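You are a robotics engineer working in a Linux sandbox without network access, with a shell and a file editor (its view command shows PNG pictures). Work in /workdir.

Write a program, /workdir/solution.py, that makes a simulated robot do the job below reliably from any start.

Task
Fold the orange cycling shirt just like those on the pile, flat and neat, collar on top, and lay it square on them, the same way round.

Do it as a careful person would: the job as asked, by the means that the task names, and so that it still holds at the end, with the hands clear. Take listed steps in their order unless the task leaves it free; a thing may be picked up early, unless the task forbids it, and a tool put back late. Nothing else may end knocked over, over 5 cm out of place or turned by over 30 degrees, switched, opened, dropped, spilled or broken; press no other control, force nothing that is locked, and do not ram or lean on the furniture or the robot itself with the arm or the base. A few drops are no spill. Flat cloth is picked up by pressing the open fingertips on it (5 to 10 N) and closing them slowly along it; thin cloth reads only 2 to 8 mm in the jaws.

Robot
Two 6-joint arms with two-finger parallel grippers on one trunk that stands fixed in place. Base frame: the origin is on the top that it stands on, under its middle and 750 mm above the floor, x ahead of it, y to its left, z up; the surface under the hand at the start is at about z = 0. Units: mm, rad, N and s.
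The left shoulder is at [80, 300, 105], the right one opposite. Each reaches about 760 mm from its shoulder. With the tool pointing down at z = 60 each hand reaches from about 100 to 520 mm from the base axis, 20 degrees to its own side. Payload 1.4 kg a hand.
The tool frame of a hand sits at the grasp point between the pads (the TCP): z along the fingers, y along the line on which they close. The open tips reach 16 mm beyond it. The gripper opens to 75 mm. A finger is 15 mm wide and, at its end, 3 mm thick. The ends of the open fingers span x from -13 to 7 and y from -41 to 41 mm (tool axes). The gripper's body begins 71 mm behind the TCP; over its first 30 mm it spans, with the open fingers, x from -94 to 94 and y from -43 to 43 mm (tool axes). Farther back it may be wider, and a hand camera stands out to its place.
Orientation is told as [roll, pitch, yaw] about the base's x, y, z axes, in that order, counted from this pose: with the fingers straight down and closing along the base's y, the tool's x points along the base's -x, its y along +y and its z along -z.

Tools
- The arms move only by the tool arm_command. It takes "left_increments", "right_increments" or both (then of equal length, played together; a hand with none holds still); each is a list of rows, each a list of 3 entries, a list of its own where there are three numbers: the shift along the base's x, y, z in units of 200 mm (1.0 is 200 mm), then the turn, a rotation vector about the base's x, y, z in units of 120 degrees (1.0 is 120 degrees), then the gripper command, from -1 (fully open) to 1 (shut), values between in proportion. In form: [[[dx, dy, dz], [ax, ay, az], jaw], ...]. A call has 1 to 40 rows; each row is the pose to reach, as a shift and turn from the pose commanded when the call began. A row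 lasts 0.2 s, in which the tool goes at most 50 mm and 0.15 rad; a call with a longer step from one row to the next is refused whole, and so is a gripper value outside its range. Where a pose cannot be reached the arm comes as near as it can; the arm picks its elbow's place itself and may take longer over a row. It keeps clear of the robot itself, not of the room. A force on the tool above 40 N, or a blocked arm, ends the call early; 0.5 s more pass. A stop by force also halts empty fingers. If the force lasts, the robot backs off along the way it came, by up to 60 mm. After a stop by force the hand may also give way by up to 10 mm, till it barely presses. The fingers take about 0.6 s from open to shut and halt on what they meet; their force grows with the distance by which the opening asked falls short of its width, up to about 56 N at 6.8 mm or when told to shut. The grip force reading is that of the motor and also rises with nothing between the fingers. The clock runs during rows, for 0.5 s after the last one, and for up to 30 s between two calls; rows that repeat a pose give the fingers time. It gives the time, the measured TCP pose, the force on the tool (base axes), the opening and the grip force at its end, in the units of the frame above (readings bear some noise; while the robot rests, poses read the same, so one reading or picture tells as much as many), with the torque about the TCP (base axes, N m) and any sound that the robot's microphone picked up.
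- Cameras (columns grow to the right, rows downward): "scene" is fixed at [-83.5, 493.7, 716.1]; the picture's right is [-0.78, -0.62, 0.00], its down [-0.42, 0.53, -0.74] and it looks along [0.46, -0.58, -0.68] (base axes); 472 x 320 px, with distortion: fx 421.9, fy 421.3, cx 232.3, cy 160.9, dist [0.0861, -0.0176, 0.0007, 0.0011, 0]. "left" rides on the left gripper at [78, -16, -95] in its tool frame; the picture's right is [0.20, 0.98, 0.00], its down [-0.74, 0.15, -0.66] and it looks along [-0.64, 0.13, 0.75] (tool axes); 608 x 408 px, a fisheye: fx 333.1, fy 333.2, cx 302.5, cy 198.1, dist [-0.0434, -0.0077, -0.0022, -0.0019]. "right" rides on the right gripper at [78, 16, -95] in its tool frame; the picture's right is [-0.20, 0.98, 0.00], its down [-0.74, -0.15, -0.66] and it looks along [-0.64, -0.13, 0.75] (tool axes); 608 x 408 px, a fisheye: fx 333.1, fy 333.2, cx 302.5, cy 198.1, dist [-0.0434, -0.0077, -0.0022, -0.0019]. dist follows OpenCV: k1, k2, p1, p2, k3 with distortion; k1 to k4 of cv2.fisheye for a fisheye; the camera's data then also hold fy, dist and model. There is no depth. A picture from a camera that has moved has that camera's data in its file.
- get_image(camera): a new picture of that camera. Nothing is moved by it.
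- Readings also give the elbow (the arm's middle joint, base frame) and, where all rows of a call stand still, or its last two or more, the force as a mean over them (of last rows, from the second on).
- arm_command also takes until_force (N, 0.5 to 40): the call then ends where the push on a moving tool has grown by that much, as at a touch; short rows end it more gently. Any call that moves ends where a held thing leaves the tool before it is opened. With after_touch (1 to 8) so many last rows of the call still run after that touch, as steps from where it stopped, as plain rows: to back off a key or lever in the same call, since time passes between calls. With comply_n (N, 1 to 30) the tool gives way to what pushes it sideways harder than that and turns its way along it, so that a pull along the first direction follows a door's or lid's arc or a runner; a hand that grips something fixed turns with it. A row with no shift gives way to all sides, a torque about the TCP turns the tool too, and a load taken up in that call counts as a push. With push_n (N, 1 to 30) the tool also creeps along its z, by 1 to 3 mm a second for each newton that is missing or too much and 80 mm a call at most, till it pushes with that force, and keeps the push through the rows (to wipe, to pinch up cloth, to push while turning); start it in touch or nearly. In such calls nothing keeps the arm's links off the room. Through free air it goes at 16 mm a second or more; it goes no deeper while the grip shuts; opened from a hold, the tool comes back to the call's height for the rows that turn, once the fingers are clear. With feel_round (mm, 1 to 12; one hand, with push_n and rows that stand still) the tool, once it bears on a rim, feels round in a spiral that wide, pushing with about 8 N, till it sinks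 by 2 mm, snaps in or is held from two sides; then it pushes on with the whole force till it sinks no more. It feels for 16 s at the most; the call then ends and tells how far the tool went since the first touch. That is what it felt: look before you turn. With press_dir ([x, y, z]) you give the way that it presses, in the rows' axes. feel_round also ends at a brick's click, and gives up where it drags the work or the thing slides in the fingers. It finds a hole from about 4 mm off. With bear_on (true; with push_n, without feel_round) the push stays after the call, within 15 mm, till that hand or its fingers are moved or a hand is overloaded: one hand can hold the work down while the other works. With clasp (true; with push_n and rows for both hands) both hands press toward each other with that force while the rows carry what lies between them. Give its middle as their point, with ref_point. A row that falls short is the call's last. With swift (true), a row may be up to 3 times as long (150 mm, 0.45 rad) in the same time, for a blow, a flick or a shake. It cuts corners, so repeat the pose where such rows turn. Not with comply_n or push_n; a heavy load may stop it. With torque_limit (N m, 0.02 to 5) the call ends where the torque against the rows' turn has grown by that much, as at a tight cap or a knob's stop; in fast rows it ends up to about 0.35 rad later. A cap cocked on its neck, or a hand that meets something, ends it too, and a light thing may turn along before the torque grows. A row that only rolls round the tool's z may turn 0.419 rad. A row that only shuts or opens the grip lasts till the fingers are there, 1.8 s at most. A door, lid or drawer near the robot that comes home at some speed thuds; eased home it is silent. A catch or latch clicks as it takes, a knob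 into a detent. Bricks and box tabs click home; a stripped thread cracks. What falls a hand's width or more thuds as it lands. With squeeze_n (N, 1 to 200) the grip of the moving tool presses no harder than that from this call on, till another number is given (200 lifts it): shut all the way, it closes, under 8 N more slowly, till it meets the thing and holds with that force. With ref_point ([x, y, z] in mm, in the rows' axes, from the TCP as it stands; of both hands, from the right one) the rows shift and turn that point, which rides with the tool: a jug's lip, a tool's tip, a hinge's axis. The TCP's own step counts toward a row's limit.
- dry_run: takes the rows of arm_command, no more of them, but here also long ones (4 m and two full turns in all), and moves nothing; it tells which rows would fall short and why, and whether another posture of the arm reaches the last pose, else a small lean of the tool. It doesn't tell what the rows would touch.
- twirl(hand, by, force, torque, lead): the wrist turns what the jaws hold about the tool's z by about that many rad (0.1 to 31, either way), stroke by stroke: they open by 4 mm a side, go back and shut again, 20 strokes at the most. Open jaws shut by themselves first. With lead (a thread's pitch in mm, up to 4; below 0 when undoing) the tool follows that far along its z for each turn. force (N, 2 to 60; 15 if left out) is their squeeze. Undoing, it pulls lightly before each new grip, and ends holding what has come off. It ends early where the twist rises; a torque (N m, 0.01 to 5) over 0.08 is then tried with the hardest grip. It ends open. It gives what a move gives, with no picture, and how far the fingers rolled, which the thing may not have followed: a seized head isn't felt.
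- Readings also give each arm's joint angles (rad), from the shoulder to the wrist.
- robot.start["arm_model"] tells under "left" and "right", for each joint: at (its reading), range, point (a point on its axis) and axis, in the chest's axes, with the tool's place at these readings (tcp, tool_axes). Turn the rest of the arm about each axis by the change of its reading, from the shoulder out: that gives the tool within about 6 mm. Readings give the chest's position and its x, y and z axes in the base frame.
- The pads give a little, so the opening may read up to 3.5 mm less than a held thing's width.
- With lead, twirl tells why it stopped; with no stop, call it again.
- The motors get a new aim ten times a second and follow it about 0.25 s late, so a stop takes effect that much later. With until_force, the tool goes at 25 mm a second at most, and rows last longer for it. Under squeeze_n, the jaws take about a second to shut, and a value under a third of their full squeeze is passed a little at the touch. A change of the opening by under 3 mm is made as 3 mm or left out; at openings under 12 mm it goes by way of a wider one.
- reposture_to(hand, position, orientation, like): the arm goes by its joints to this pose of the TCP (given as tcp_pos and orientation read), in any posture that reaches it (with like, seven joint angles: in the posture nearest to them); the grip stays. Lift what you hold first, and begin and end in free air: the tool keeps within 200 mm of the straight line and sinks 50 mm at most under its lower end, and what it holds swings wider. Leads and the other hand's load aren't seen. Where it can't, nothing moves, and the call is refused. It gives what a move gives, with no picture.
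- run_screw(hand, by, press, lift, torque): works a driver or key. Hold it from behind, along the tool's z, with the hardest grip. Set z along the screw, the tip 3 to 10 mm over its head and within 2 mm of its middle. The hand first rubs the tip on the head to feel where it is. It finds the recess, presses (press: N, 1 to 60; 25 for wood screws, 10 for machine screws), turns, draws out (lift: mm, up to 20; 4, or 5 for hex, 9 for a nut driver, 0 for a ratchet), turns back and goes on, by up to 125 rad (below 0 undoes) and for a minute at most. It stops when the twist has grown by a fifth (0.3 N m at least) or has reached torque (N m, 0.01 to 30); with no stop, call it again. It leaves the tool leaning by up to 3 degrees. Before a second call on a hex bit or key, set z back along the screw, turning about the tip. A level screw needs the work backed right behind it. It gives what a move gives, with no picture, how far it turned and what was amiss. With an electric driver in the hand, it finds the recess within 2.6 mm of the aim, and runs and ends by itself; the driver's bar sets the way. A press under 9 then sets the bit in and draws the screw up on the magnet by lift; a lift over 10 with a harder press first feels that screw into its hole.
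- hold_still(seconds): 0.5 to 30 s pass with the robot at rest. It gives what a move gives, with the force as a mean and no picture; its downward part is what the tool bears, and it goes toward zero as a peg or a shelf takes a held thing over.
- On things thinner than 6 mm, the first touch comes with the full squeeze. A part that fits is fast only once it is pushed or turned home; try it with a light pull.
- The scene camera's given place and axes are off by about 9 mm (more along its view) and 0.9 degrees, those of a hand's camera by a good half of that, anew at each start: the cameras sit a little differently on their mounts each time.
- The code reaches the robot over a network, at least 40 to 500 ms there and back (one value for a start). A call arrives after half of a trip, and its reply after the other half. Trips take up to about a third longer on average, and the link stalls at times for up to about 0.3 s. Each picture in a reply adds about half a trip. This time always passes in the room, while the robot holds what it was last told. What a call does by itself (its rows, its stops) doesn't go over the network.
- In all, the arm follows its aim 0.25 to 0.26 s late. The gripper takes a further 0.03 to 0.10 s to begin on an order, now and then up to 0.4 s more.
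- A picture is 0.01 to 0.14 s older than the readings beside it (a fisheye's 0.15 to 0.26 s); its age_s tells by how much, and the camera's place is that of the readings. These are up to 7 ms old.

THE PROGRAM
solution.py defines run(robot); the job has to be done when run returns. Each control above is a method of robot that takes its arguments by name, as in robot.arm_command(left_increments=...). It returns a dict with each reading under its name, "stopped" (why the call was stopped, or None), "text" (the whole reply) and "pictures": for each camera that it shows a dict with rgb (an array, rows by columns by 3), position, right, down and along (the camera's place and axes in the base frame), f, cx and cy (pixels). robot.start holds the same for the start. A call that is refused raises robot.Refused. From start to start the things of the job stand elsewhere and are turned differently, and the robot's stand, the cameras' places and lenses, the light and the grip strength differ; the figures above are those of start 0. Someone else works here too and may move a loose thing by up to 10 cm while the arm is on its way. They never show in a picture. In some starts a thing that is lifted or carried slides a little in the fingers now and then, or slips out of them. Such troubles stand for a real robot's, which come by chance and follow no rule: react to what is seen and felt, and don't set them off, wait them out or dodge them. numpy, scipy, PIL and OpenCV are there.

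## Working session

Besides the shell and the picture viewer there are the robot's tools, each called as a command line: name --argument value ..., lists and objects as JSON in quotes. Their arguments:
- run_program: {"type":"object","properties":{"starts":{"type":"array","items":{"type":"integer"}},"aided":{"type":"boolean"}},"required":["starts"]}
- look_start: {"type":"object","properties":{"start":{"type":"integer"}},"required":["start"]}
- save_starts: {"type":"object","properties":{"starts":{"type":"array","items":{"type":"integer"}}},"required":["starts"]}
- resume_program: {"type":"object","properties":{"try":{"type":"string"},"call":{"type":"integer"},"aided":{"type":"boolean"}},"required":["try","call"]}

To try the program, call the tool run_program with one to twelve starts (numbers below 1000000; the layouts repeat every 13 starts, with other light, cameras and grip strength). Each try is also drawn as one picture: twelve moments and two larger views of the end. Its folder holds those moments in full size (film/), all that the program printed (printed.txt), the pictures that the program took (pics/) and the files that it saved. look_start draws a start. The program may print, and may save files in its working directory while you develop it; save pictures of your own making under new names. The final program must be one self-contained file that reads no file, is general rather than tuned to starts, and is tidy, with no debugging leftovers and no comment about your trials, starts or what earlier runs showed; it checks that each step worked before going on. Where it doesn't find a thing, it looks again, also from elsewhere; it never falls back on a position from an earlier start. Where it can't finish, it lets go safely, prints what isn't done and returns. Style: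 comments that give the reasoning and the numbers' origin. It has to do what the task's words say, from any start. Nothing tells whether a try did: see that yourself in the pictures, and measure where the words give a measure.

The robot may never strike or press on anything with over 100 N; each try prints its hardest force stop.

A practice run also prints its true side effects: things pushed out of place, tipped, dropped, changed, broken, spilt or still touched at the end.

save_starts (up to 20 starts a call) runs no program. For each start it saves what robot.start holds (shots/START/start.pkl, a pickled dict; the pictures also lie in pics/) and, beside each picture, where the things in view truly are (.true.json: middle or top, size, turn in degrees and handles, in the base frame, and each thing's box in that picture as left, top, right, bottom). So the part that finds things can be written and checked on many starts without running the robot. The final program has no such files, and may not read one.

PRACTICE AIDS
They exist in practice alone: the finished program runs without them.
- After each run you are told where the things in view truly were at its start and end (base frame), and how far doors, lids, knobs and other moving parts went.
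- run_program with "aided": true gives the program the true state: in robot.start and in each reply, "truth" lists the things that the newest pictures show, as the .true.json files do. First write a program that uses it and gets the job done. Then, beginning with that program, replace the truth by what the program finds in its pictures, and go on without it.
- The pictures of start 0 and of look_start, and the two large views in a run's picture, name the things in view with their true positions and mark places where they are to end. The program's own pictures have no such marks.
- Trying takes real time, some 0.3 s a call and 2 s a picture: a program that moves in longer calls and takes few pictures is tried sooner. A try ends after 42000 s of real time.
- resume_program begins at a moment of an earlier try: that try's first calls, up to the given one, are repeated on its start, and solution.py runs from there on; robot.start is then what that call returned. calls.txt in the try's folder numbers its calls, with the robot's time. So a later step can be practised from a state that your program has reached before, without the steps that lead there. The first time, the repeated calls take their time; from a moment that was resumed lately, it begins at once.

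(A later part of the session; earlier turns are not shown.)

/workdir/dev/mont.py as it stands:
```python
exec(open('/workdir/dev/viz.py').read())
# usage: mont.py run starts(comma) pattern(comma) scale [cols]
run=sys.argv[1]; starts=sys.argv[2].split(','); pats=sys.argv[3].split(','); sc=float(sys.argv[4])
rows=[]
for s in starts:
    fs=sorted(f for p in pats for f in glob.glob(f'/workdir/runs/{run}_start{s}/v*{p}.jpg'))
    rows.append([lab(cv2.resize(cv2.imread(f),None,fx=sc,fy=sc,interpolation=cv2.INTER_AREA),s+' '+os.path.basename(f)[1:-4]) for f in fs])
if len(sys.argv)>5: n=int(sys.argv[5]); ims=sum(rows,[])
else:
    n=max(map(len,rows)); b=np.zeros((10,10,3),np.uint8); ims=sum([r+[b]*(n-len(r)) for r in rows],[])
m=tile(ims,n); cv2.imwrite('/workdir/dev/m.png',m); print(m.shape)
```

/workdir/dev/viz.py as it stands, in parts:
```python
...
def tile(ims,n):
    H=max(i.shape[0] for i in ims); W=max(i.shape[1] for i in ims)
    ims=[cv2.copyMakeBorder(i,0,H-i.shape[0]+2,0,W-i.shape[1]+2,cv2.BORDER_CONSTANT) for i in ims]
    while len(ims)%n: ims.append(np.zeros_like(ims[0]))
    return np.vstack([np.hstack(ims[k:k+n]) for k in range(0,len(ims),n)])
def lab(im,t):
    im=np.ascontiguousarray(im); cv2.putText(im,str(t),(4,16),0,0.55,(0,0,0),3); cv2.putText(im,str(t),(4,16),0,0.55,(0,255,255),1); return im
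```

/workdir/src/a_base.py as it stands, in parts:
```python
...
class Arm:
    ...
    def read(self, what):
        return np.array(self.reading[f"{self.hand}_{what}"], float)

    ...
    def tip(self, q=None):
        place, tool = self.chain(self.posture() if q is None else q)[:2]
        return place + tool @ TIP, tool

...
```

```bash
cd /workdir; cat dev/fake.py dev/fk.sh dev/e6.py; sed -n '/== fold_in_half/,/PACKET/p' runs/013_start2/log.txt | cut -c1-210; sed -n '/== lay/,/PACKET/p' runs/012_start12/log.txt | cut -c1-210
```

```text
"""A stand-in robot: ideal arms, and flat drawings of ideal folds. Catches crashes and unreachable rows."""
import pickle,json,sys,time,os
os.makedirs('/tmp/fk',exist_ok=True); src=open('/workdir/solution.py').read()
exec(open('/workdir/dev/lib.py').read())
os.chdir('/tmp/fk')
class Fake:
    class Refused(Exception): pass
    def __init__(s,i,G):
        s.G=G
        s.start=pickle.load(open(f'/workdir/shots/{i}/start.pkl','rb'))
        s.start['truth']=t=json.load(open(f'/workdir/shots/{i}/pics/000_scene.true.json'))['things']
        c=np.array(t[0]['own_corners'])[:,:2]; n=np.array(t[0]['neck'][:2])
        s.frame=G['Frame'](n,G['bearing']((c[0]+c[1])/2-n)); s.pile=G['Frame'](t[1]['centre'][:2],np.radians(t[1]['yaw']-90))
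        s.r={k:v for k,v in s.start.items() if k!='arm_model'}
        s.k={h:Kin(s.start,h) for h in('left','right')}
        s.c={h:[np.array(s.r[h+'_tcp_pos']),rpy(s.r[h+'_orientation'])] for h in s.k}
        s.q={h:s.k[h].q0.copy() for h in s.k}; s.pinches=0; s.cam={}
        for h in s.k:
            p=s.start['pictures'][h]; R=s.c[h][1]; s.cam[h]=(cam_axes(p)@R,R.T@(p['position']-s.c[h][0]))
        for h in s.k: s.start['pictures'][h]=s.get_image(h)['pictures'][h]
    def arm_command(s,left_increments=None,right_increments=None,swift=False,push_n=None,**kw):
        s.r=dict(s.r); n=0; tr={}
        for h,rows in(('left',left_increments),('right',right_increments)):
            if not rows: continue
            assert len(rows)<=40; n=len(rows)
            p0,Q0=s.c[h]; pl,Ql=p0,Q0
            for d,a,j in rows:
                p=p0+200*np.array(d); Q=rotv(np.array(a)*2*np.pi/3)@Q0; m=3 if swift else 1
                assert np.linalg.norm(p-pl)<=50*m and np.linalg.norm(logr(Q@Ql.T))<=.15*m,('step',p-pl,logr(Q@Ql.T))
                assert -1<=j<=1
                q,e=s.k[h].ik(p,Q,s.q[h],margin=0)
                if e>1: print('   !!! unreachable',h,np.round(p),round(e,1),np.round(q,2))
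                if swift and p[2]<30: print('   !!! low swift',h,np.round(p))
                s.q[h]=q; pl,Ql=p,Q; tr.setdefault(h,[]).append(q)
            
            s.c[h]=[p,Q]
            s.r[h+'_tcp_pos']=list(p); s.r[h+'_orientation']=list(Rot.from_matrix(Q@R0).as_euler('xyz'))
            s.r[h+'_joint angles']=list(np.insert(s.q[h],2,0)); s.r[h+'_finger_gap']=max(2.5,(1-j)*37.5)
            s.r[h+'_wrist_force']=[0,0,6.0 if push_n else 0]; s.r['stopped']=None
        if '_S' in s.G and s.G['_S']['job']:
            J=s.G['_S']['job'].arms; gl=(np.zeros(3),0,np.zeros(3))
            for i in range(n):
                sp=[a.misfit(tr[a.hand][i] if a.hand in tr else s.q[a.hand],gl,0)[1] for a in J]
                g=(np.linalg.norm(sp[0][:,None]-sp[1],axis=-1)-J[0].RADII[:,None]-J[0].RADII).min()
                if g<18: print('   !!! arms close',round(g),s.G['_S']['job'].stage,i,n,swift)
        s.r['time']+=.2*n+.8+(1 if push_n else 0)
        return s.r
    def dry_run(s,**k): return {'text':'x'}
    def hold_still(s,seconds): return s.r
    def get_image(s,camera):
        s.r['time']+=.4; G=s.G
        pic=dict(s.start['pictures'][camera])
        if camera!='scene':
            p,R=s.c[camera]; A=s.cam[camera][0]@R.T
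            pic.update(position=p+R@s.cam[camera][1],right=A[0],down=A[1],along=A[2])
            im=np.full((408,608,3),50,np.uint8)
            def draw(fr,poly,z,col):
                P=fr.world(G['along_line'](np.vstack([poly,poly[:1]]),5))
                cv2.fillPoly(im,[np.round(project0(pic,np.c_[P,np.full(len(P),z)])*8).astype(np.int32)],col,cv2.LINE_AA,3)
            yy,xx=np.mgrid[:408,:608]; d=G['unproject'](pic,np.c_[xx.ravel(),yy.ravel()][::1].astype(float))@A if not hasattr(s,'ray'+camera) else getattr(s,'ray'+camera)@A
            setattr(s,'ray'+camera,d@A.T); X=pic['position'][:2]+d[:,:2]*(-pic['position'][2]/np.minimum(d[:,2:],-.01))
            ok=(X[:,0]<545)&(X[:,0]>-100) if s.frame.origin[1]>-200 else (X.sum(1)<600)&(X[:,0]-X[:,1]<1100)
            for b in ((0,0),(60,300),(60,-300)): ok&=np.hypot(*(X-b).T)>(45 if b[1]==0 else 70)
            im[ok.reshape(408,608)]=215
            cut=G['Shirt'].CUT; k=s.pinches
            def half(sl,co,L=433): return cut if not sl else np.vstack([cut[:5],[(5,92)]+([(L,80)] if co else [(300,97),(433,100)])])
            def both(a,b): return np.vstack([a[::-1],b[1:]*[1,-1]])
            pk=both(half(1,1,208),half(1,1,208))
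            job=G['_S']['job'] if '_S' in G else None
            draw(job.pile.frame if job and job.table else s.pile,pk-[96,0],32,(60,130,200))
            log=open('log.txt').read() if os.path.exists('log.txt') else ''
            fr=job.frame if job and job.frame and 'fold_sleeve' in log else s.frame
            k=log.count('GAP fold_sleeve'); c=0; k=min(k,2) if k!=1 or True else k
            if job and job.packet: draw(job.packet.frame,pk-[96,0],job.packet.height+9,(235,120,50))
            else: draw(fr,both(half(k>0,c>0),half(k>1,c>1)),3,(235,120,50))
            pic['rgb']=im
        return {'pictures':{camera:pic},'truth':s.start['truth'],'stopped':None,'text':'taken'}
for i in map(int,sys.argv[1:]):
    os.system('rm -f /tmp/fk/*'); G={}; exec(compile(src,'solution.py','exec'),G)
    t=time.process_time(); f=Fake(i,G); G['run'](f)
    L=open('log.txt').read().split('\n') if os.path.exists('log.txt') else []
    print('start',i,'sim %.0f cpu %.1f'%(f.r['time'],time.process_time()-t),' '.join(l[5:].replace(' ','') if l.startswith('PLAN') else l for l in L if l.startswith(('PLAN ','GOAL'))))
#!/bin/sh
# usage: fk.sh a b ... : runs the stand-in robot on these starts, two at a time; logs in /tmp/fk_N
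for s in "$@"; do echo $s; done | xargs -P2 -I{} sh -c 'sed "s#/tmp/fk#/tmp/fk_{}#g" /workdir/dev/fake.py > /tmp/fake_{}.py; OMP_NUM_THREADS=1 OPENBLAS_NUM_THREADS=1 python3 /tmp/fake_{}.py {} 2>&1 | uniq -w 22 | tail -12'
import pickle,re
exec_src=None
def _pose_rows(arm, qs, opening):
    rows=[]
    for q in qs:
        place, tool = arm.chain(q - arm.offsets)[:2]
        rows.append([((place - arm.aim[0]) / 200).tolist(), (turn_vector(tool @ arm.aim[1].T) / np.radians(120)).tolist(), float(1-2*opening/75)])
    return rows
def _ik(arm, tip, R, q):
    for _ in range(30):
        place, tool, points, axes = arm.chain(q); p=place+tool@TIP
        J = np.vstack([np.cross(axes, p - points).T, 200 * axes.T])
        e = np.r_[tip - p, 200 * turn_vector(R @ tool.T)]
        if np.abs(e).max()<.05: return q
        q = np.clip(q + limit(np.linalg.solve(J.T @ J + 30 * np.eye(6), J.T @ e),.4), arm.low, arm.high)
    return None
def run(robot):
    job=Job(robot); rng=np.random.default_rng(int(abs(robot.start['pictures']['scene']['position'][0])*10)); out=[]
    for arm in job.arms: arm.park()
    arm=job.arms[int(rng.random()<.5)]
    tries=0
    while len(out)<160 and tries<3000:
        tries+=1
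        arm=job.arms[len(out)%2]
        y=rng.uniform(-70,70); z=rng.choice([0,0,50,110]); hd=rng.normal()*.25+(0 if rng.random()<.75 else np.pi/2); lean=rng.normal(size=2)*[.1,.2]
        flip=rng.choice([0,np.pi])
        R=turn([lean[1],-lean[0],0])@turn([0,0,hd+flip-np.pi/2])@DOWN
        az=bearing(np.array([200,y])-arm.base); way=arm.axes[0,2]
        q=np.clip(np.r_[az*way,arm.q0[1:5],way*wrap(az+np.pi/2-hd-flip)],arm.low,arm.high); qs=[]
        for x in np.r_[220,np.arange(190,19,-5)]:
            q=_ik(arm,np.array([x,y,z]),R,q)
            if q is None: break
            qs.append(q)
        if len(qs)<24: continue
        op=rng.choice([0,30])
        try: t=robot.dry_run(**{arm.hand+'_increments':_pose_rows(arm,qs,op)})['text']
        except robot.Refused as e: t='REF '+str(e)
        out.append(dict(hand=arm.hand,qs=qs,op=op,text=t,y=y,z=z,hd=hd+flip,lean=lean))
    pickle.dump(out,open('mast.pkl','wb')); print(len(out),tries)
== fold_in_half
STRIP [-0.  84.2] [ 1.000e-02 -9.152e+01] -2.21 -3.24 69.93
  PLANDETAIL [502.  60.   2.] [499. -80.   2.] sep 140 gap 39 9 9 -17/ -0 cam 1.0  17/  0 cam-1.0 [ 0.5  1.   0.8  1.2  1.3 -1.1] [ 0.4  0.9  1.   1.1  1.3 -1.1]
  PLANDETAIL [463.  61.  48.] [459. -78.  48.] sep 140 gap 31 9 9 -16/ -3 cam 1.0  16/ -2 cam-1.0 [ 0.5  0.8  0.9  1.3  1.3 -1.1] [ 0.5  0.7  1.   1.3  1.3 -1. ]
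  PLANDETAIL [392.  64.  89.] [388. -75.  89.] sep 139 gap 31 9 9 -17/-10 cam 1.0  17/ -7 cam-1.0 [ 0.5  0.6  1.1  1.5  1.2 -1. ] [ 0.5  0.5  1.2  1.3  1.3 -1. ]
  PLANDETAIL [305.  67. 109.] [300. -71. 109.] sep 138 gap 31 9 9 -19/-18 cam 0.9  14/ -4 cam-1.0 [ 0.6  0.4  1.4  1.5  1.1 -1. ] [ 0.7  0.2  1.6  1.2  1.3 -0.8]
  PLANDETAIL [226.  70.  96.] [220. -67.  96.] sep 137 gap 31 8 9 -19/-20 cam 0.9  17/ -5 cam-1.0 [ 0.7  0.2  1.7  1.3  1.1 -0.8] [ 0.9 -0.   1.9  1.1  1.3 -0.6]
  PLANDETAIL [154.  73.  61.] [148. -64.  61.] sep 136 gap 31 8 9  -8/-27 cam 1.0   9/  7 cam-1.0 [ 0.9  0.2  1.9  1.3  1.1 -0.7] [ 1.3 -0.1  2.1  1.   1.6 -0.3]
  PLANDETAIL [107.  75.  20.] [101. -61.  20.] sep 136 gap 32 11 13  -3/-23 cam 1.0  10/  8 cam-1.0 [ 1.1  0.2  2.1  1.   1.2 -0.5] [ 1.5 -0.1  2.3  0.8  1.7 -0.1]
PLAN lr 14.2
 t=90.6 l n=6 tip [499.  58. 112.] err [-3. -1. -0.] lean 26 hd -2 F [ 0.2 -0.9  0.2] gap 30.0 q [ 0.4  0.8  0.8  1.3  1.2 -1.1] sw  
 t=92.8 r n=6 tip [498. -84. 114.] err [-1. -3.  2.] lean 24 hd 177 F [-3.4 -2.1 -0.8] gap 30.0 q [ 0.4  0.7  0.8  1.3  1.3 -1.1] sw  
 t=94.5 l n=2 tip [500.  59.  61.] err [-2. -0.  4.] lean 24 hd -2 F [-7.8  3.5 -2.2] gap 30.0 q [ 0.4  0.9  0.8  1.3  1.2 -1.1]   
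 t=94.5 r n=2 tip [499. -83.  63.] err [ 0. -2.  6.] lean 21 hd 177 F [-0.7  0.3  0.1] gap 30.0 q [ 0.4  0.8  0.9  1.3  1.3 -1.1]   
INPLACE left 64 [-5.48 -4.65] 1.07
INPLACE right 49 [-6.63  9.75] 1.46
 t=97.7 l n=1 tip [501.  56.  43.] err [ 1. -0.  9.] lean 22 hd -2 F [ 4.7 -1.6  1.9] gap 30.0 q [ 0.5  0.9  0.8  1.3  1.2 -1.1]   
 t=97.7 r n=1 tip [495. -73.  34.] err [ 4. -5.  0.] lean 21 hd 177 F [5.5 2.  0.6] gap 30.0 q [ 0.4  0.8  1.   1.2  1.2 -1.1]   
 t=99.6 l n=3 tip [500.  54.   9.] err [ 1. -2.  8.] lean 20 hd -3 F [-3.3  1.5  2.6] gap 30.0 q [ 0.5  0.9  0.9  1.2  1.3 -1.1]   
 t=99.6 r n=3 tip [496. -67.  12.] err [ 4.  1. 11.] lean 20 hd 178 F [-5.  -2.4  1.1] gap 30.0 q [ 0.4  0.8  1.   1.1  1.3 -1.1]   
 t=104.1 l n=17 tip [492.  57.   6.] err [ 10. -11.  37.] lean 19 hd -3 F [-4.2  1.7  9.3] gap 3.2 q [ 0.5  0.9  0.9  1.2  1.2 -1.1]   
 t=104.1 r n=17 tip [488. -69.   9.] err [15. 12. 35.] lean 20 hd 178 F [-1.1  0.5 10.5] gap 2.8 q [ 0.4  0.8  1.   1.1  1.3 -1.1]   
 t=106.1 l n=5 tip [494.  55.  16.] err [ -5.  -1. -10.] lean 21 hd -2 F [ 0.5 -0.5 -1.6] gap 3.2 q [ 0.5  0.9  0.8  1.2  1.2 -1.1]   
 t=106.1 r n=5 tip [489. -67.  19.] err [-2.  1. -7.] lean 20 hd 178 F [ 2.4  1.  -0.2] gap 2.8 q [ 0.4  0.8  1.   1.1  1.3 -1.1]   
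GAP fold_in_half 3.2 2.8
 t=111.0 l n=19 tip [103.  81.  26.] err [-4.  7.  6.] lean 25 hd -4 F [2.3 7.4 4.4] gap 3.2 q [ 1.1  0.2  2.1  1.1  1.2 -0.5]   
 t=111.0 r n=19 tip [102. -85.  19.] err [  1. -23.  -1.] lean 10 hd 175 F [ 0.6 -5.3  0.7] gap 2.4 q [ 1.5 -0.1  2.3  0.9  1.7 -0. ]   
 t=115.4 l n=6 tip [76. 92. 24.] err [ 24.  14. -10.] lean 27 hd -3 F [-0.7  1.4  0.1] gap 16.0 q [ 1.2  0.1  2.1  1.1  1.1 -0.5]  stopped in row 4 (right hand): the arm was blocked (hand on the other arm); the
 t=115.4 r n=6 tip [ 77. -88.  17.] err [ 30. -19. -17.] lean 9 hd 178 F [ 0.  -0.3 -0.6] gap 16.0 q [ 1.6 -0.1  2.3  0.9  1.7  0. ]  stopped in row 4 (right hand): the arm was blocked (hand on the other arm); 
 t=117.5 l n=4 tip [ 77. 122. 116.] err [ 1. -5. -3.] lean 20 hd -11 F [-0.2 -1.2 -0.8] gap 16.0 q [ 1.3 -0.1  2.   1.4  1.2 -0.5]   
 t=117.5 r n=4 tip [  78. -123.  120.] err [2. 1. 0.] lean 12 hd 176 F [ 1.9 -3.9 -2.5] gap 16.0 q [ 1.6 -0.1  1.9  1.5  1.7  0.1]   
 t=120.8 r n=9 tip [ 349. -359.  217.] err [-1.  3. -2.] lean 26 hd 78 F [-1.4  0.4 -2.7] gap 16.0 q [-0.2 -0.1  1.5  1.3  1.6  0. ] sw  
 t=123.6 l n=9 tip [259. -10. 415.] err [-2. -3. -0.] lean 48 hd 160 F [-0.5  1.5 -3.4] gap 0.0 q [0.8 0.  0.9 1.5 1.3 1.9] sw  
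PACKET left [161.   4.] 1.8 227.0 180.0
== lay
  PLANDETAIL [ 290. -160.    2.] [ 333. -268.    2.] sep 116 gap 32 9 8 -21/  6 cam 0.9  21/  7 cam-0.9 [ 1.1  0.8  1.1  0.8  1.7 -0.1] [-0.   0.1  2.2  0.9  1.2 -2. ]
  PLANDETAIL [ 291. -160.   58.] [ 334. -268.   58.] sep 116 gap 32 9 8 -24/  2 cam 0.9  17/  7 cam-1.0 [ 1.1  0.7  1.1  0.9  1.6 -0.1] [ 0.  -0.   2.   1.1  1.2 -1.9]
  PLANDETAIL [ 298. -157.  135.] [ 342. -265.  135.] sep 116 gap 39 9 8 -29/  2 cam 0.9  13/ 10 cam-1.0 [ 1.1  0.7  0.9  1.1  1.6 -0.1] [ 0.1 -0.1  1.8  1.3  1.3 -1.9]
  PLANDETAIL [ 313. -151.  212.] [ 356. -259.  212.] sep 116 gap 68 11 11 -38/  3 cam 0.8  11/ 18 cam-1.0 [ 1.1  0.6  0.8  1.1  1.5 -0.2] [ 0.1 -0.1  1.6  1.5  1.3 -1.9]
  PLANDETAIL [ 331. -145.  276.] [ 374. -253.  276.] sep 116 gap 88 11 11 -48/  5 cam 0.7   8/ 29 cam-1.0 [ 1.   0.5  0.8  1.1  1.5 -0.2] [ 0.1 -0.1  1.4  1.5  1.3 -1.8]
  PLANDETAIL [267. -75. 276.] [ 325. -176.  276.] sep 116 gap 79 9 9 -35/ -1 cam 0.8  13/ 28 cam-1.0 [ 1.1  0.4  0.8  1.4  1.6 -0. ] [ 0.4 -0.2  1.4  1.5  1.3 -1.7]
  PLANDETAIL [203.  -4. 276.] [275. -95. 276.] sep 116 gap 68 9 9 -29/ -5 cam 0.9  20/ 25 cam-0.9 [1.1 0.1 1.1 1.5 1.6 0.2] [ 0.7 -0.2  1.4  1.5  1.2 -1.6]
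  PLANDETAIL [141.  64. 276.] [225. -16. 276.] sep 116 gap 73 9 9 -28/-11 cam 0.9  24/ 21 cam-0.9 [ 1.2 -0.3  1.4  1.5  1.6  0.4] [ 1.  -0.1  1.3  1.5  1.2 -1.4]
  PLANDETAIL [165.  89. 242.] [249.   9. 242.] sep 116 gap 39 9 9 -25/ -4 cam 0.9  19/ 17 cam-0.9 [ 1.1 -0.3  1.5  1.5  1.6  0.4] [ 1.   0.1  1.2  1.5  1.3 -1.4]
  PLANDETAIL [197. 122. 204.] [281.  42. 204.] sep 116 gap 32 9 8 -20/  2 cam 0.9  22/ 13 cam-0.9 [ 1.  -0.3  1.7  1.4  1.7  0.2] [ 0.9  0.3  1.1  1.4  1.2 -1.4]
  PLANDETAIL [229. 156. 164.] [313.  76. 164.] sep 116 gap 31 9 8 -16/  2 cam 1.0  25/ 12 cam-0.9 [ 0.7 -0.3  1.8  1.3  1.6 -0. ] [ 0.9  0.5  1.   1.4  1.2 -1.5]
  PLANDETAIL [260. 189. 121.] [344. 109. 121.] sep 116 gap 32 9 9 -16/  4 cam 1.0  25/ 12 cam-0.9 [ 0.6 -0.3  2.   1.1  1.6 -0.2] [ 0.9  0.7  0.9  1.3  1.2 -1.5]
  PLANDETAIL [284. 214.  87.] [368. 134.  87.] sep 116 gap 32 9 9 -16/  4 cam 1.0  24/ 13 cam-0.9 [ 0.4 -0.3  2.1  1.   1.5 -0.4] [ 0.9  0.8  0.8  1.3  1.2 -1.5]
  PLANDETAIL [300. 231.  54.] [384. 151.  54.] sep 116 gap 32 9 9 -17/  2 cam 1.0  23/ 14 cam-0.9 [ 0.3 -0.2  2.2  0.8  1.5 -0.5] [ 0.9  0.9  0.8  1.2  1.2 -1.5]
PLAN lr 15.8
 t=297.6 r n=11 tip [ 330. -270.  110.] err [-3. -1. -2.] lean 19 hd -160 F [ 1.7 -0.3  0.9] gap 43.8 q [ 0.  -0.1  1.9  1.3  1.2 -1.9] sw  
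 t=300.4 l n=8 tip [ 285. -157.  111.] err [-5.  3. -2.] lean 28 hd 21 F [ 0.8 -3.9  1.6] gap 43.8 q [ 1.2  0.6  1.   1.   1.7 -0.1] sw  
 t=301.7 l n=2 tip [ 286. -158.   61.] err [-4.  1.  5.] lean 24 hd 21 F [-0.6 -1.3  1.6] gap 43.8 q [ 1.2  0.7  1.1  0.9  1.7 -0.1]   
 t=301.7 r n=2 tip [ 331. -269.   59.] err [-2. -0.  3.] lean 19 hd -160 F [0.8 0.5 1.3] gap 43.8 q [ 0.  -0.   2.1  1.1  1.2 -1.9]   
INPLACE left 85 [ 0.37 -2.3 ] 1.31
INPLACE right 39 [-4.38 10.46] 0.99
 t=304.6 l n=1 tip [ 290. -158.   40.] err [-5.  6.  6.] lean 24 hd 21 F [-1.8  4.3  2. ] gap 43.8 q [ 1.1  0.7  1.1  0.9  1.7 -0.1]   
 t=304.6 r n=1 tip [ 332. -262.   34.] err [ 2. -4.  0.] lean 21 hd -159 F [ 0.5 -0.8  0.8] gap 43.8 q [ 0.   0.   2.1  1.   1.2 -1.9]   
 t=306.2 l n=3 tip [ 291. -159.   15.] err [-4.  5. 13.] lean 23 hd 21 F [-2.3  2.3  3.6] gap 43.8 q [ 1.1  0.8  1.2  0.8  1.7 -0.1]   
 t=306.2 r n=3 tip [ 337. -262.    8.] err [ 5. -5.  6.] lean 22 hd -159 F [ 0.4 -1.2  6.7] gap 43.8 q [ 0.   0.1  2.2  0.9  1.2 -1.9]   
 t=319.9 l n=11 tip [ 296. -155.   12.] err [ 16. -19.  42.] lean 23 hd 21 F [ 1.  -1.4 10. ] gap 7.0 q [ 1.1  0.8  1.2  0.8  1.7 -0.1]   
 t=319.9 r n=11 tip [ 343. -260.    8.] err [25.  4. 16.] lean 23 hd -159 F [ 1.  -0.1 10.6] gap 6.6 q [ 0.   0.1  2.2  0.9  1.2 -1.9]   
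 t=321.9 l n=5 tip [ 294. -157.   19.] err [-1.  7. -6.] lean 23 hd 21 F [-2.   4.8 -1. ] gap 6.6 q [ 1.1  0.8  1.1  0.8  1.7 -0.1]   
 t=321.9 r n=5 tip [ 334. -260.   18.] err [ 3. -3. -8.] lean 22 hd -159 F [ 0.6 -1.3 -1.9] gap 6.6 q [ 0.   0.   2.1  1.   1.2 -1.9]   
GAP lay 6.6 6.6
 t=326.8 l n=13 tip [ 326. -145.  262.] err [ -5.  -2. -14.] lean 46 hd 21 F [ 1.1 -2.7  1.4] gap 6.6 q [ 1.   0.5  0.7  1.1  1.6 -0.2]   
 t=326.8 r n=13 tip [ 371. -251.  266.] err [ -3.   2. -10.] lean 28 hd -159 F [ 0.   0.6 -1.6] gap 6.6 q [ 0.1 -0.1  1.4  1.5  1.3 -1.8]   
 t=330.8 l n=15 tip [141.  65. 274.] err [ 1.  0. -3.] lean 30 hd 44 F [ 1.7 -1.4  1.8] gap 6.6 q [ 1.2 -0.3  1.4  1.5  1.6  0.4]   
 t=330.8 r n=15 tip [222. -21. 270.] err [-3. -4. -6.] lean 32 hd -133 F [-1.1 -1.2 -2.3] gap 6.6 q [ 1.  -0.1  1.3  1.5  1.2 -1.4]   
 t=334.2 l n=12 tip [225. 160. 165.] err [-4.  4.  1.] lean 16 hd 48 F [ 0.1 -0.2  2.1] gap 6.6 q [ 0.7 -0.3  1.9  1.3  1.6 -0. ]   
 t=334.2 r n=12 tip [309.  68. 158.] err [-4. -8. -5.] lean 26 hd -134 F [-2.3 -5.2 -3.9] gap 6.6 q [ 0.9  0.5  1.1  1.4  1.2 -1.5]   
 t=337.7 l n=12 tip [296. 228.  61.] err [-5. -3.  6.] lean 17 hd 46 F [-3.3 -0.4  5. ] gap 6.6 q [ 0.3 -0.2  2.2  0.9  1.5 -0.5]   
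 t=337.7 r n=12 tip [384. 138.  64.] err [ -0. -13.  11.] lean 26 hd -135 F [ 2.4 -0.1  5.6] gap 6.6 q [ 0.9  0.9  0.8  1.2  1.2 -1.5]   
 t=340.0 l n=5 tip [314. 257.  60.] err [-8.  2. -8.] lean 16 hd 47 F [-0.7  0.1 -2. ] gap 33.6 q [ 0.2 -0.2  2.2  0.9  1.5 -0.6]   
 t=340.0 r n=5 tip [407. 169.  69.] err [ 0. -3.  0.] lean 31 hd -133 F [-3.5 -5.7 -1.2] gap 34.3 q [ 0.9  0.9  0.7  1.1  1.2 -1.5]   
 t=341.6 l n=3 tip [301. 272. 112.] err [-4.  1. -8.] lean 19 hd 47 F [ 0.1 -1.3 -1.7] gap 33.6 q [ 0.2 -0.3  2.1  1.   1.5 -0.6]   
 t=341.6 r n=3 tip [420. 160. 105.] err [ -3.   3. -14.] lean 34 hd -133 F [-0.1  0.7 -1.1] gap 34.3 q [ 0.9  0.8  0.7  1.1  1.2 -1.5]   
 t=344.2 r n=8 tip [ 346. -362.  220.] err [-6. -1.  1.] lean 25 hd 79 F [ 0.9 -0.4  2.5] gap 34.3 q [-0.2 -0.1  1.5  1.3  1.6 -0. ] sw  
 t=346.8 l n=8 tip [334. 137. 442.] err [-2.  5. -4.] lean 55 hd -170 F [-0.1 -0.2  0.6] gap 0.0 q [ 0.2 -0.2  1.   1.4  1.2  1.9] sw  
PACKET left [289. 140.] 46.5 236.0 178.0
```

```bash
cd /workdir; cat > dev/gaps.py <<'E'
import glob,re,sys,numpy as np
for run in sys.argv[1].split(','):
  for f in sorted(glob.glob(f'runs/{run}_start*/log.txt')):
    L=open(f).read().split('\n'); out=[]
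    var=[l for l in L if l.startswith('VARIANT')]
    for i,l in enumerate(L):
        if l.startswith('GAP') and l.split()[1] in sys.argv[2].split(','):
            n=len(l.split())-2; ms=[m for m in L[max(0,i-14):i] if m.startswith(' t=')][-2*n:-n]
            s=''
            for m,g in zip(ms,l.split()[2:]):
                h=m.split()[1]; tip=np.array(re.search(r'tip \[(.*?)\]',m).group(1).split(),float); lean=re.search(r'lean (\d+)',m).group(1)
                s+=' %s(%d,%d,%d) r%d L%s g%s'%(h,*tip,np.hypot(tip[0]-80,tip[1]-(300 if h=='l' else -300)),lean,g)
            out.append(l.split()[1][-4:]+s)
    print(f[5:-8], 'hem' if var and "'hem'" in var[0] else '', ' | '.join(out))
E
python3 dev/gaps.py 012,013 fold_in_half,lay; python3 dev/gaps.py 013,015 fold_sleeve
```

```text
012_start0  half l(545,16,2) r544 L24 g3.7 r(548,-141,7) r494 L13 g4.1 | lay l(324,80,4) r328 L17 g6.2 r(276,-58,6) r311 L19 g4.6
012_start1  half l(472,124,2) r429 L9 g3.1 r(474,-66,1) r458 L9 g2.8 | lay l(243,-95,10) r427 L17 g5.0 r(311,-228,4) r241 L11 g3.4
012_start10  
012_start12  half l(532,-8,6) r546 L24 g4.5 r(695,-125,10) r639 L45 g0.0 | half l(531,-8,11) r546 L24 g5.2 r(688,-131,13) r631 L43 g0.0 | half l(526,-6,5) r540 L23 g4.5 r(678,-133,12) r620 L41 g1.8 | lay l(296,-155,12) r503 L23 g6.6 r(343,-260,8) r266 L23 g6.6
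012_start2  half l(500,59,7) r484 L19 g3.6 r(487,-67,5) r468 L6 g3.6 | lay l(342,76,4) r344 L17 g6.4 r(300,-49,11) r333 L23 g7.2
012_start3  half r(520,-209,0) r449 L2 g3.3 | lay l(256,29,5) r323 L28 g2.4 r(250,-90,2) r270 L15 g0.6 | lay l(253,34,4) r317 L28 g2.1 r(245,-90,3) r267 L15 g0.6
012_start4  half l(515,-35,8) r549 L26 g3.5 r(637,-122,1) r584 L32 g3.5 | lay l(304,-163,14) r514 L31 g3.1 r(339,-291,5) r259 L12 g5.1
012_start5  half l(503,-60,0) r555 L25 g2.2 r(629,-155,9) r567 L30 g1.5 | half l(506,-60,1) r557 L26 g3.1 r(630,-162,9) r567 L29 g2.0 | lay l(315,-127,7) r487 L18 g6.6 r(329,-257,11) r252 L19 g6.8
012_start6  
012_start7  half l(514,94,1) r480 L15 g2.5 r(520,-34,7) r514 L18 g3.8 | lay l(328,75,4) r334 L17 g6.4 r(289,-45,9) r329 L25 g4.5
012_start8  half r(501,5,7) r519 L20 g6.2 | lay l(379,89,8) r365 L15 g6.5 r(299,-20,8) r355 L21 g5.5
012_start9  half l(504,159,-2) r446 L3 g2.4 r(518,-65,-1) r497 L21 g1.4 | half l(503,137,-2) r453 L4 g3.7 r(518,-56,-2) r501 L20 g2.4 | lay l(287,81,-3) r301 L17 g0.0 r(304,-56,8) r331 L20 g2.7 | lay l(277,71,-4) r302 L16 g0.0 r(296,-73,8) r313 L19 g3.6 | lay l(278,73,-3) r301 L17 g0.0 r(287,-70,8) r309 L19 g4.1 | lay l(274,74,-3) r297 L17 g0.0 r(281,-73,9) r303 L19 g4.1
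013_start0  half l(116,79,6) r223 L26 g3.0 r(89,-51,9) r249 L26 g1.3 | half l(94,101,30) r199 L12 g0.0 r(81,-80,20) r220 L30 g0.0 | half l(100,91,13) r209 L6 g0.0 r(83,-56,16) r244 L45 g0.0 | half l(104,89,63) r212 L72 g0.0 r(91,-44,25) r256 L24 g0.0
013_start1  
013_start10  
013_start12 hem half l(471,80,2) r448 L32 g0.0 r(606,-52,9) r581 L37 g2.1
013_start2 hem half l(492,57,6) r478 L19 g3.2 r(488,-69,9) r468 L20 g2.8 | lay l(277,-95,12) r441 L26 g10.8 r(446,-139,13) r399 L21 g0.0
013_start3  half l(91,66,33) r234 L53 g0.0 r(104,-69,8) r232 L8 g0.0 | half l(75,60,29) r240 L51 g0.0 r(94,-86,7) r214 L7 g0.0 | half l(79,60,28) r240 L51 g0.0 r(93,-86,7) r214 L7 g0.0 | half l(81,62,31) r238 L53 g0.0 r(96,-79,7) r221 L7 g0.0
013_start4  
013_start5 hem half l(515,49,-2) r502 L30 g0.0 r(605,-93,12) r564 L37 g3.1 | half l(510,50,-2) r497 L29 g0.0 r(622,-100,10) r577 L37 g1.5 | half l(513,49,-3) r500 L30 g0.0 r(624,-95,9) r581 L37 g1.8
013_start6  half l(208,-222,19) r537 L31 g2.0 r(272,-330,-2) r194 L11 g0.0 | half l(202,-222,19) r536 L35 g2.0 r(264,-333,-2) r186 L8 g0.0 | half l(203,-218,20) r532 L37 g2.6 r(250,-327,0) r172 L8 g3.1 | lay l(439,75,8) r423 L7 g3.3 r(307,-41,2) r344 L14 g4.2
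013_start7  half l(80,82,7) r218 L8 g0.0 r(79,-57,23) r243 L48 g0.0 | half l(82,86,4) r214 L7 g0.0 r(81,-56,24) r244 L49 g0.0
013_start8  half l(78,27,11) r273 L21 g0.0 r(100,-100,73) r200 L77 g0.0 | half l(76,43,26) r257 L3 g0.0 r(95,-103,45) r197 L57 g0.0 | half l(77,41,16) r259 L1 g0.0 r(92,-111,38) r189 L56 g0.0 | half l(78,45,23) r255 L3 g0.0 r(93,-112,41) r188 L56 g0.0
013_start9 hem half l(498,136,-1) r449 L4 g2.7 r(503,-35,2) r499 L21 g2.6 | lay l(379,-116,3) r512 L30 g0.0 r(558,-30,3) r548 L38 g1.9 | lay l(364,-92,4) r484 L29 g2.7 r(547,-31,8) r538 L36 g2.4 | lay l(360,-92,3) r481 L30 g3.1 r(535,-17,7) r535 L35 g2.9
013_start0  eeve l(234,212,-1) r177 L1 g3.2 | eeve r(190,-205,3) r145 L14 g2.5
013_start1  eeve l(227,249,4) r155 L12 g2.8 | eeve l(207,-171,7) r487 L0 g2.8
013_start10  eeve r(251,-155,1) r224 L1 g3.3 | eeve r(505,-500,-2) r469 L0 g2.8
013_start12 hem eeve r(207,-160,4) r189 L1 g2.4 | eeve r(527,-431,4) r465 L0 g3.1
013_start2 hem eeve l(207,214,3) r153 L13 g2.8 | eeve l(193,-207,9) r519 L13 g3.2
013_start3  eeve l(215,227,4) r153 L12 g3.6 | eeve r(234,-201,1) r183 L0 g3.0
013_start4  eeve r(211,-152,1) r197 L1 g2.7 | eeve r(535,-431,-1) r473 L0 g2.7
013_start5 hem eeve r(207,-160,5) r189 L1 g3.1 | eeve r(499,-465,6) r450 L0 g2.9
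013_start6  eeve r(298,-114,-2) r286 L0 g3.7 | eeve r(508,-487,-2) r467 L0 g3.1
013_start7  eeve l(204,214,1) r150 L14 g2.7 | eeve r(206,-210,4) r154 L12 g3.2
013_start8  eeve l(193,195,4) r154 L9 g2.8 | eeve r(229,-228,1) r165 L8 g2.8
013_start9 hem eeve l(218,279,0) r139 L19 g2.7 | eeve l(193,-143,3) r457 L1 g2.9
015_start0  eeve l(235,211,-1) r178 L0 g3.2 | eeve r(191,-207,3) r144 L11 g2.8
015_start1  eeve l(227,250,4) r155 L11 g2.8 | eeve l(206,-173,7) r489 L2 g3.1
015_start10  eeve r(251,-154,1) r224 L1 g3.3 | eeve r(504,-497,-2) r467 L0 g2.9
015_start12  eeve r(207,-161,3) r188 L1 g2.8 | eeve r(531,-435,5) r470 L1 g3.1
015_start2 hem eeve l(207,216,2) r152 L11 g2.8 | eeve l(192,-205,9) r517 L12 g3.6
015_start3  eeve l(216,226,4) r154 L11 g3.6 | eeve r(235,-200,2) r184 L0 g3.6
015_start4  eeve r(211,-153,1) r196 L1 g2.7 | eeve r(529,-432,-2) r468 L0 g3.1
015_start5  eeve r(207,-159,4) r189 L1 g2.9 | eeve r(501,-465,5) r452 L0 g2.9
015_start6  eeve r(298,-115,-2) r285 L0 g2.9 | eeve r(510,-488,0) r469 L1 g2.9
015_start7  eeve l(203,214,1) r150 L12 g2.9 | eeve r(205,-209,3) r154 L10 g3.0
015_start8  eeve l(193,195,4) r154 L6 g3.0 | eeve r(231,-229,1) r166 L6 g3.1
015_start9 hem eeve l(221,279,0) r142 L16 g2.7 | eeve l(190,-144,2) r457 L0 g2.7
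```

```bash
cd /workdir; python3 - <<'E'
exec(open('dev/viz.py').read())
ims=[lab(cv2.resize(cv2.imread(f'shots/{s}/pics/000_scene.png'),None,fx=1.3,fy=1.3),str(s)) for s in (0,3,8,4,5,12)]
ims+=[lab(cv2.resize(cv2.imread(f'runs/015_start{s}/v01_table.jpg'),None,fx=1.9,fy=1.9),str(s)) for s in (0,4,12)]
cv2.imwrite('dev/m.png',tile(ims,3))
E
```

```text
(no output)
```

View /workdir/dev/m.png

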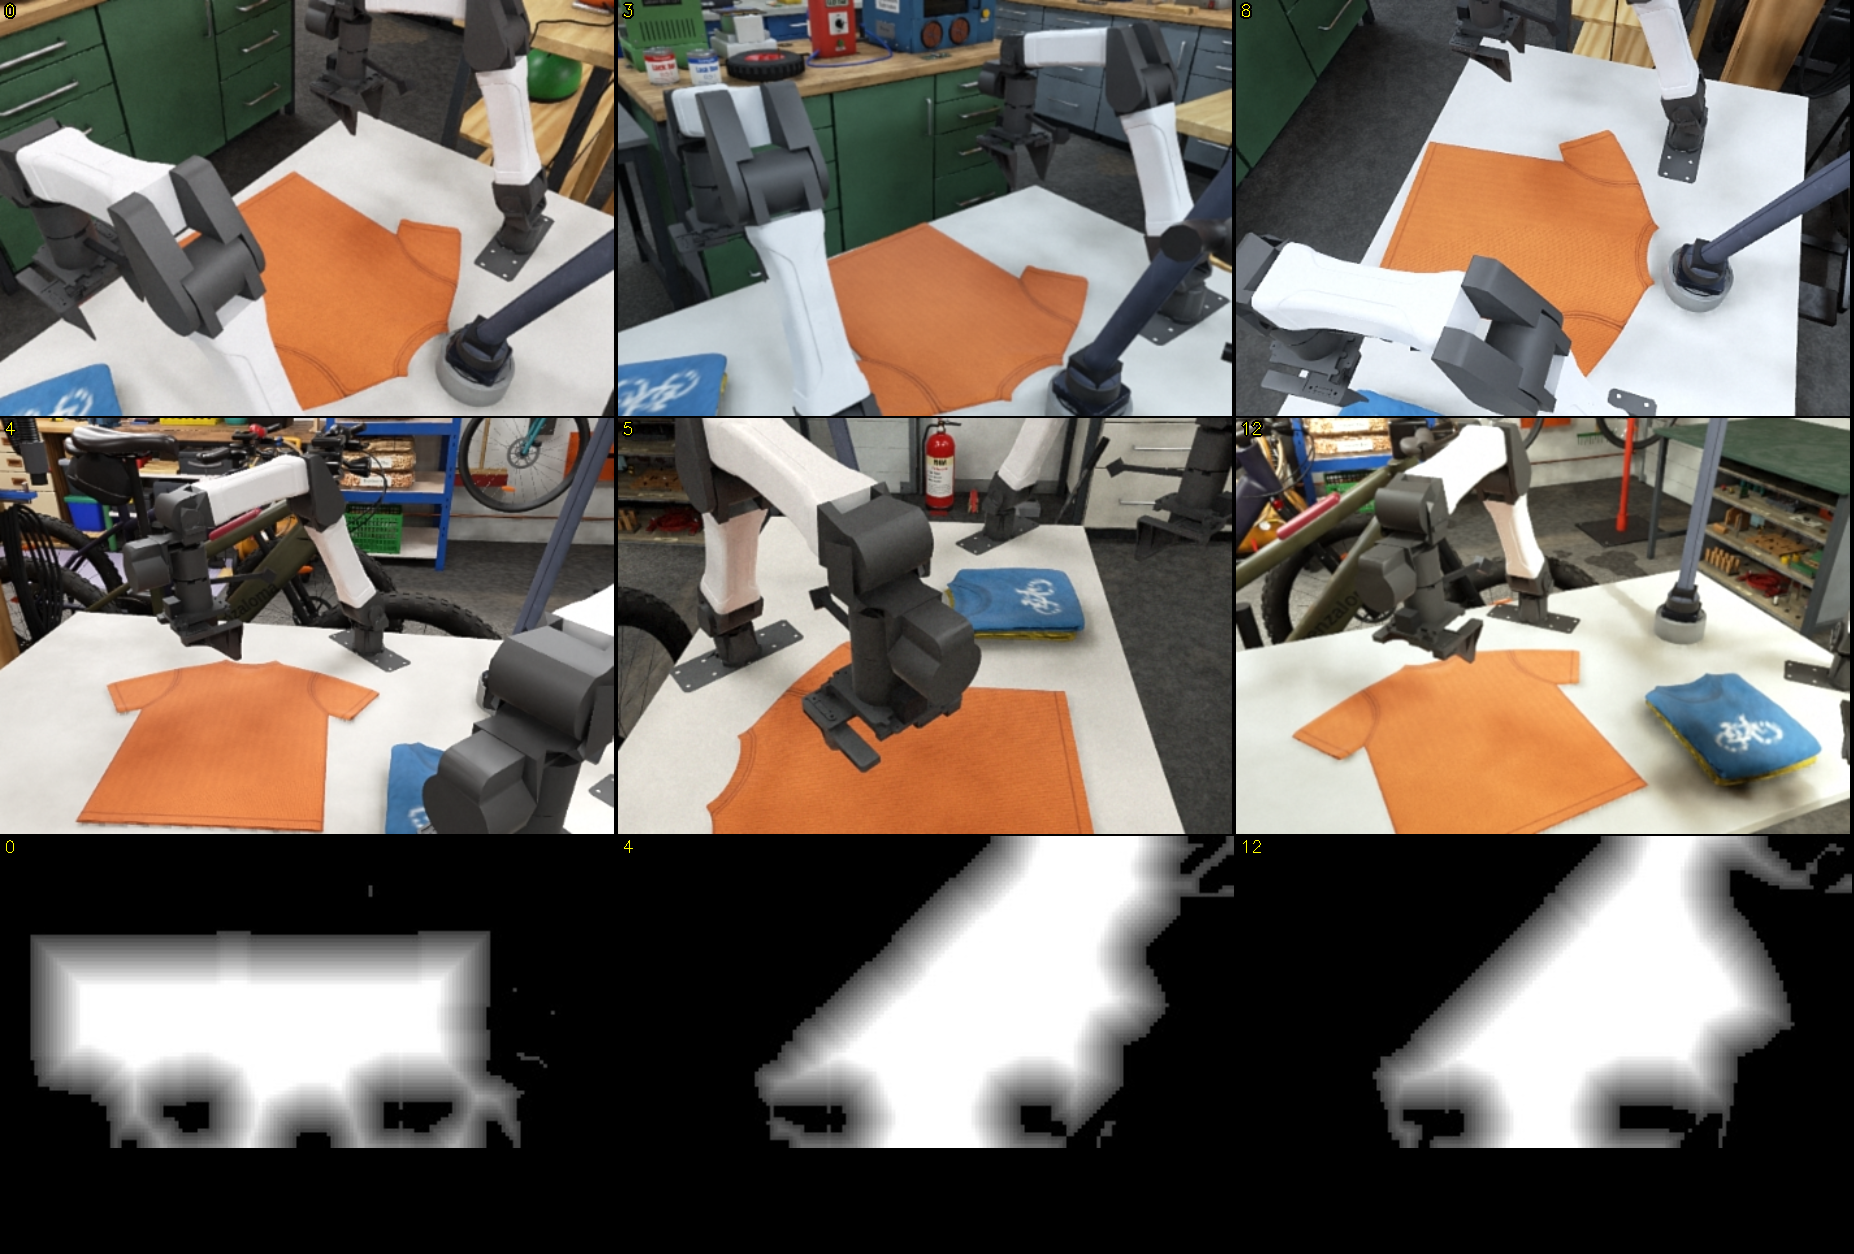

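```bash
cd /workdir; for r in 012 013 015; do for s in 4 5 6 10 12; do echo $r $s $(grep -m1 -E '^GOAL' runs/${r}_start$s/log.txt | cut -c1-90) '|' $(grep -E '^WATCH' runs/${r}_start$s/log.txt | cut -c7- | tr '\n' ';' | cut -c1-260); done; done; python3 dev/mont.py 013 4,5,6,10,12 top 0.45 14; cp dev/m.png dev/m1.png;  python3 dev/mont.py 015 4,5,6,10,12,0,1,2,3,7,8,9 top 0.45 14
```

```text
012 4 GOAL [ 410. -170.] 210.0 121.76 | right [ 300. -396.] 50.2 0.87;right [ 285. -383.] 48.1 0.93;right [ 284. -378.] 47.3 0.83;right [ 300. -392.] 49.0 0.78;right [ 301. -391.] 48.6 1.0;
012 5 GOAL [ 410. -160.] 210.0 109.96 | right [ 271. -408.] 44.8 0.92;right [ 271. -406.] 45.0 0.89;right [ 272. -405.] 44.9 0.69;right [ 272. -406.] 45.2 0.71;right [ 272. -400.] 44.4 0.51;right [ 272. -400.] 44.2 0.5;right [ 268. -395.] 44.6 0.61;right [ 261. -388.] 52.4 0.54;right [ 272. -398.] 4
012 6 | right [ 295. -365.] 30.2 0.94;right [ 292. -354.] 27.8 0.64;right [ 297. -328.] 24.7 0.76;right [ 309. -345.] 30.4 0.81;
012 10 | right [ 282. -409.] 36.8 0.91;right [ 274. -397.] 35.2 0.84;right [ 283. -352.] 29.7 0.82;right [ 295. -361.] 34.0 0.9;right [ 387. -375.] 36.4 0.81;
012 12 GOAL [ 470. -200.] 45.0 231.21 | right [ 297. -403.] 51.1 0.86;right [ 284. -390.] 49.5 0.84;right [ 283. -389.] 49.3 0.88;right [ 300. -404.] 53.3 0.76;right [ 343. -395.] 53.9 0.84;right [ 340. -378.] 47.7 0.83;right [ 332. -362.] 54.5 0.74;right [ 334. -350.] 47.3 0.9;right [ 333. -349.] 4
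013 4 GOAL [ 437.5 -229.35] 50.15 [ 400. -130.] 50.15 222.33 | right [ 291. -389.] 48.1 0.94;right [ 299. -396.] 50.2 0.84;right [ 270. -307.] 53.5 0.83;
013 5 GOAL [ 429.56 -257.72] 37.17 [ 400. -140.] 37.17 224.27 | right [ 262. -398.] 43.2 0.9;right [ 257. -388.] 37.2 0.79;right [ 250. -290.] 45.5 0.79;right [ 250. -291.] 45.7 0.81;right [ 247. -289.] 45.6 0.81;right [ 246. -288.] 45.1 0.83;right [ 245. -288.] 44.3 0.83;
013 6 GOAL [ 491.3 -265.54] 28.71 [ 410. -150.] 28.71 228.26 | right [ 289. -353.] 28.7 0.82;right [ 300. -370.] 28.7 0.84;right [ 231. -262.] 35.0 0.74;right [ 215. -260.] 33.8 0.74;right [ 204. -260.] 29.6 0.69;
013 10 GOAL [ 461.1 -281.89] 36.21 [ 400. -140.] 36.21 231.22 | right [ 276. -397.] 35.5 0.88;right [ 285. -411.] 36.2 1.0;right [ 244. -286.] 44.6 0.81;
013 12 GOAL [ 432.95 -234.05] 40.41 [ 400. -130.] 40.41 221.83 | right [ 285. -393.] 49.5 0.72;right [ 269. -374.] 40.4 0.83;right [ 257. -294.] 52.3 0.84;right [ 257. -296.] 47.8 0.88;
015 4 | right [ 287. -384.] 47.9 0.9;right [ 297. -392.] 50.8 0.9;right [ 293. -392.] 50.1 0.95;
015 5 | right [ 260. -398.] 43.2 0.9;right [ 266. -404.] 44.7 0.88;
015 6 GOAL [ 489.07 -259.29] 30.32 [ 474.07 -259.29] 30.32 -10.5 | right [ 291. -354.] 28.8 0.95;right [ 301. -369.] 30.3 0.79;right [ 294. -371.] 35.0 0.84;
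015 10 GOAL [ 460.42 -278.43] 38.79 [ 470.42 -268.43] 38.79 -10.59 | right [ 276. -396.] 35.7 0.89;right [ 291. -415.] 38.8 0.83;right [ 294. -405.] 41.9 0.83;
015 12 | right [ 288. -396.] 49.6 0.88;right [ 296. -400.] 47.9 0.78;right [ 292. -398.] 50.4 1.0;
(472, 2422, 3)
(708, 2422, 3)
```

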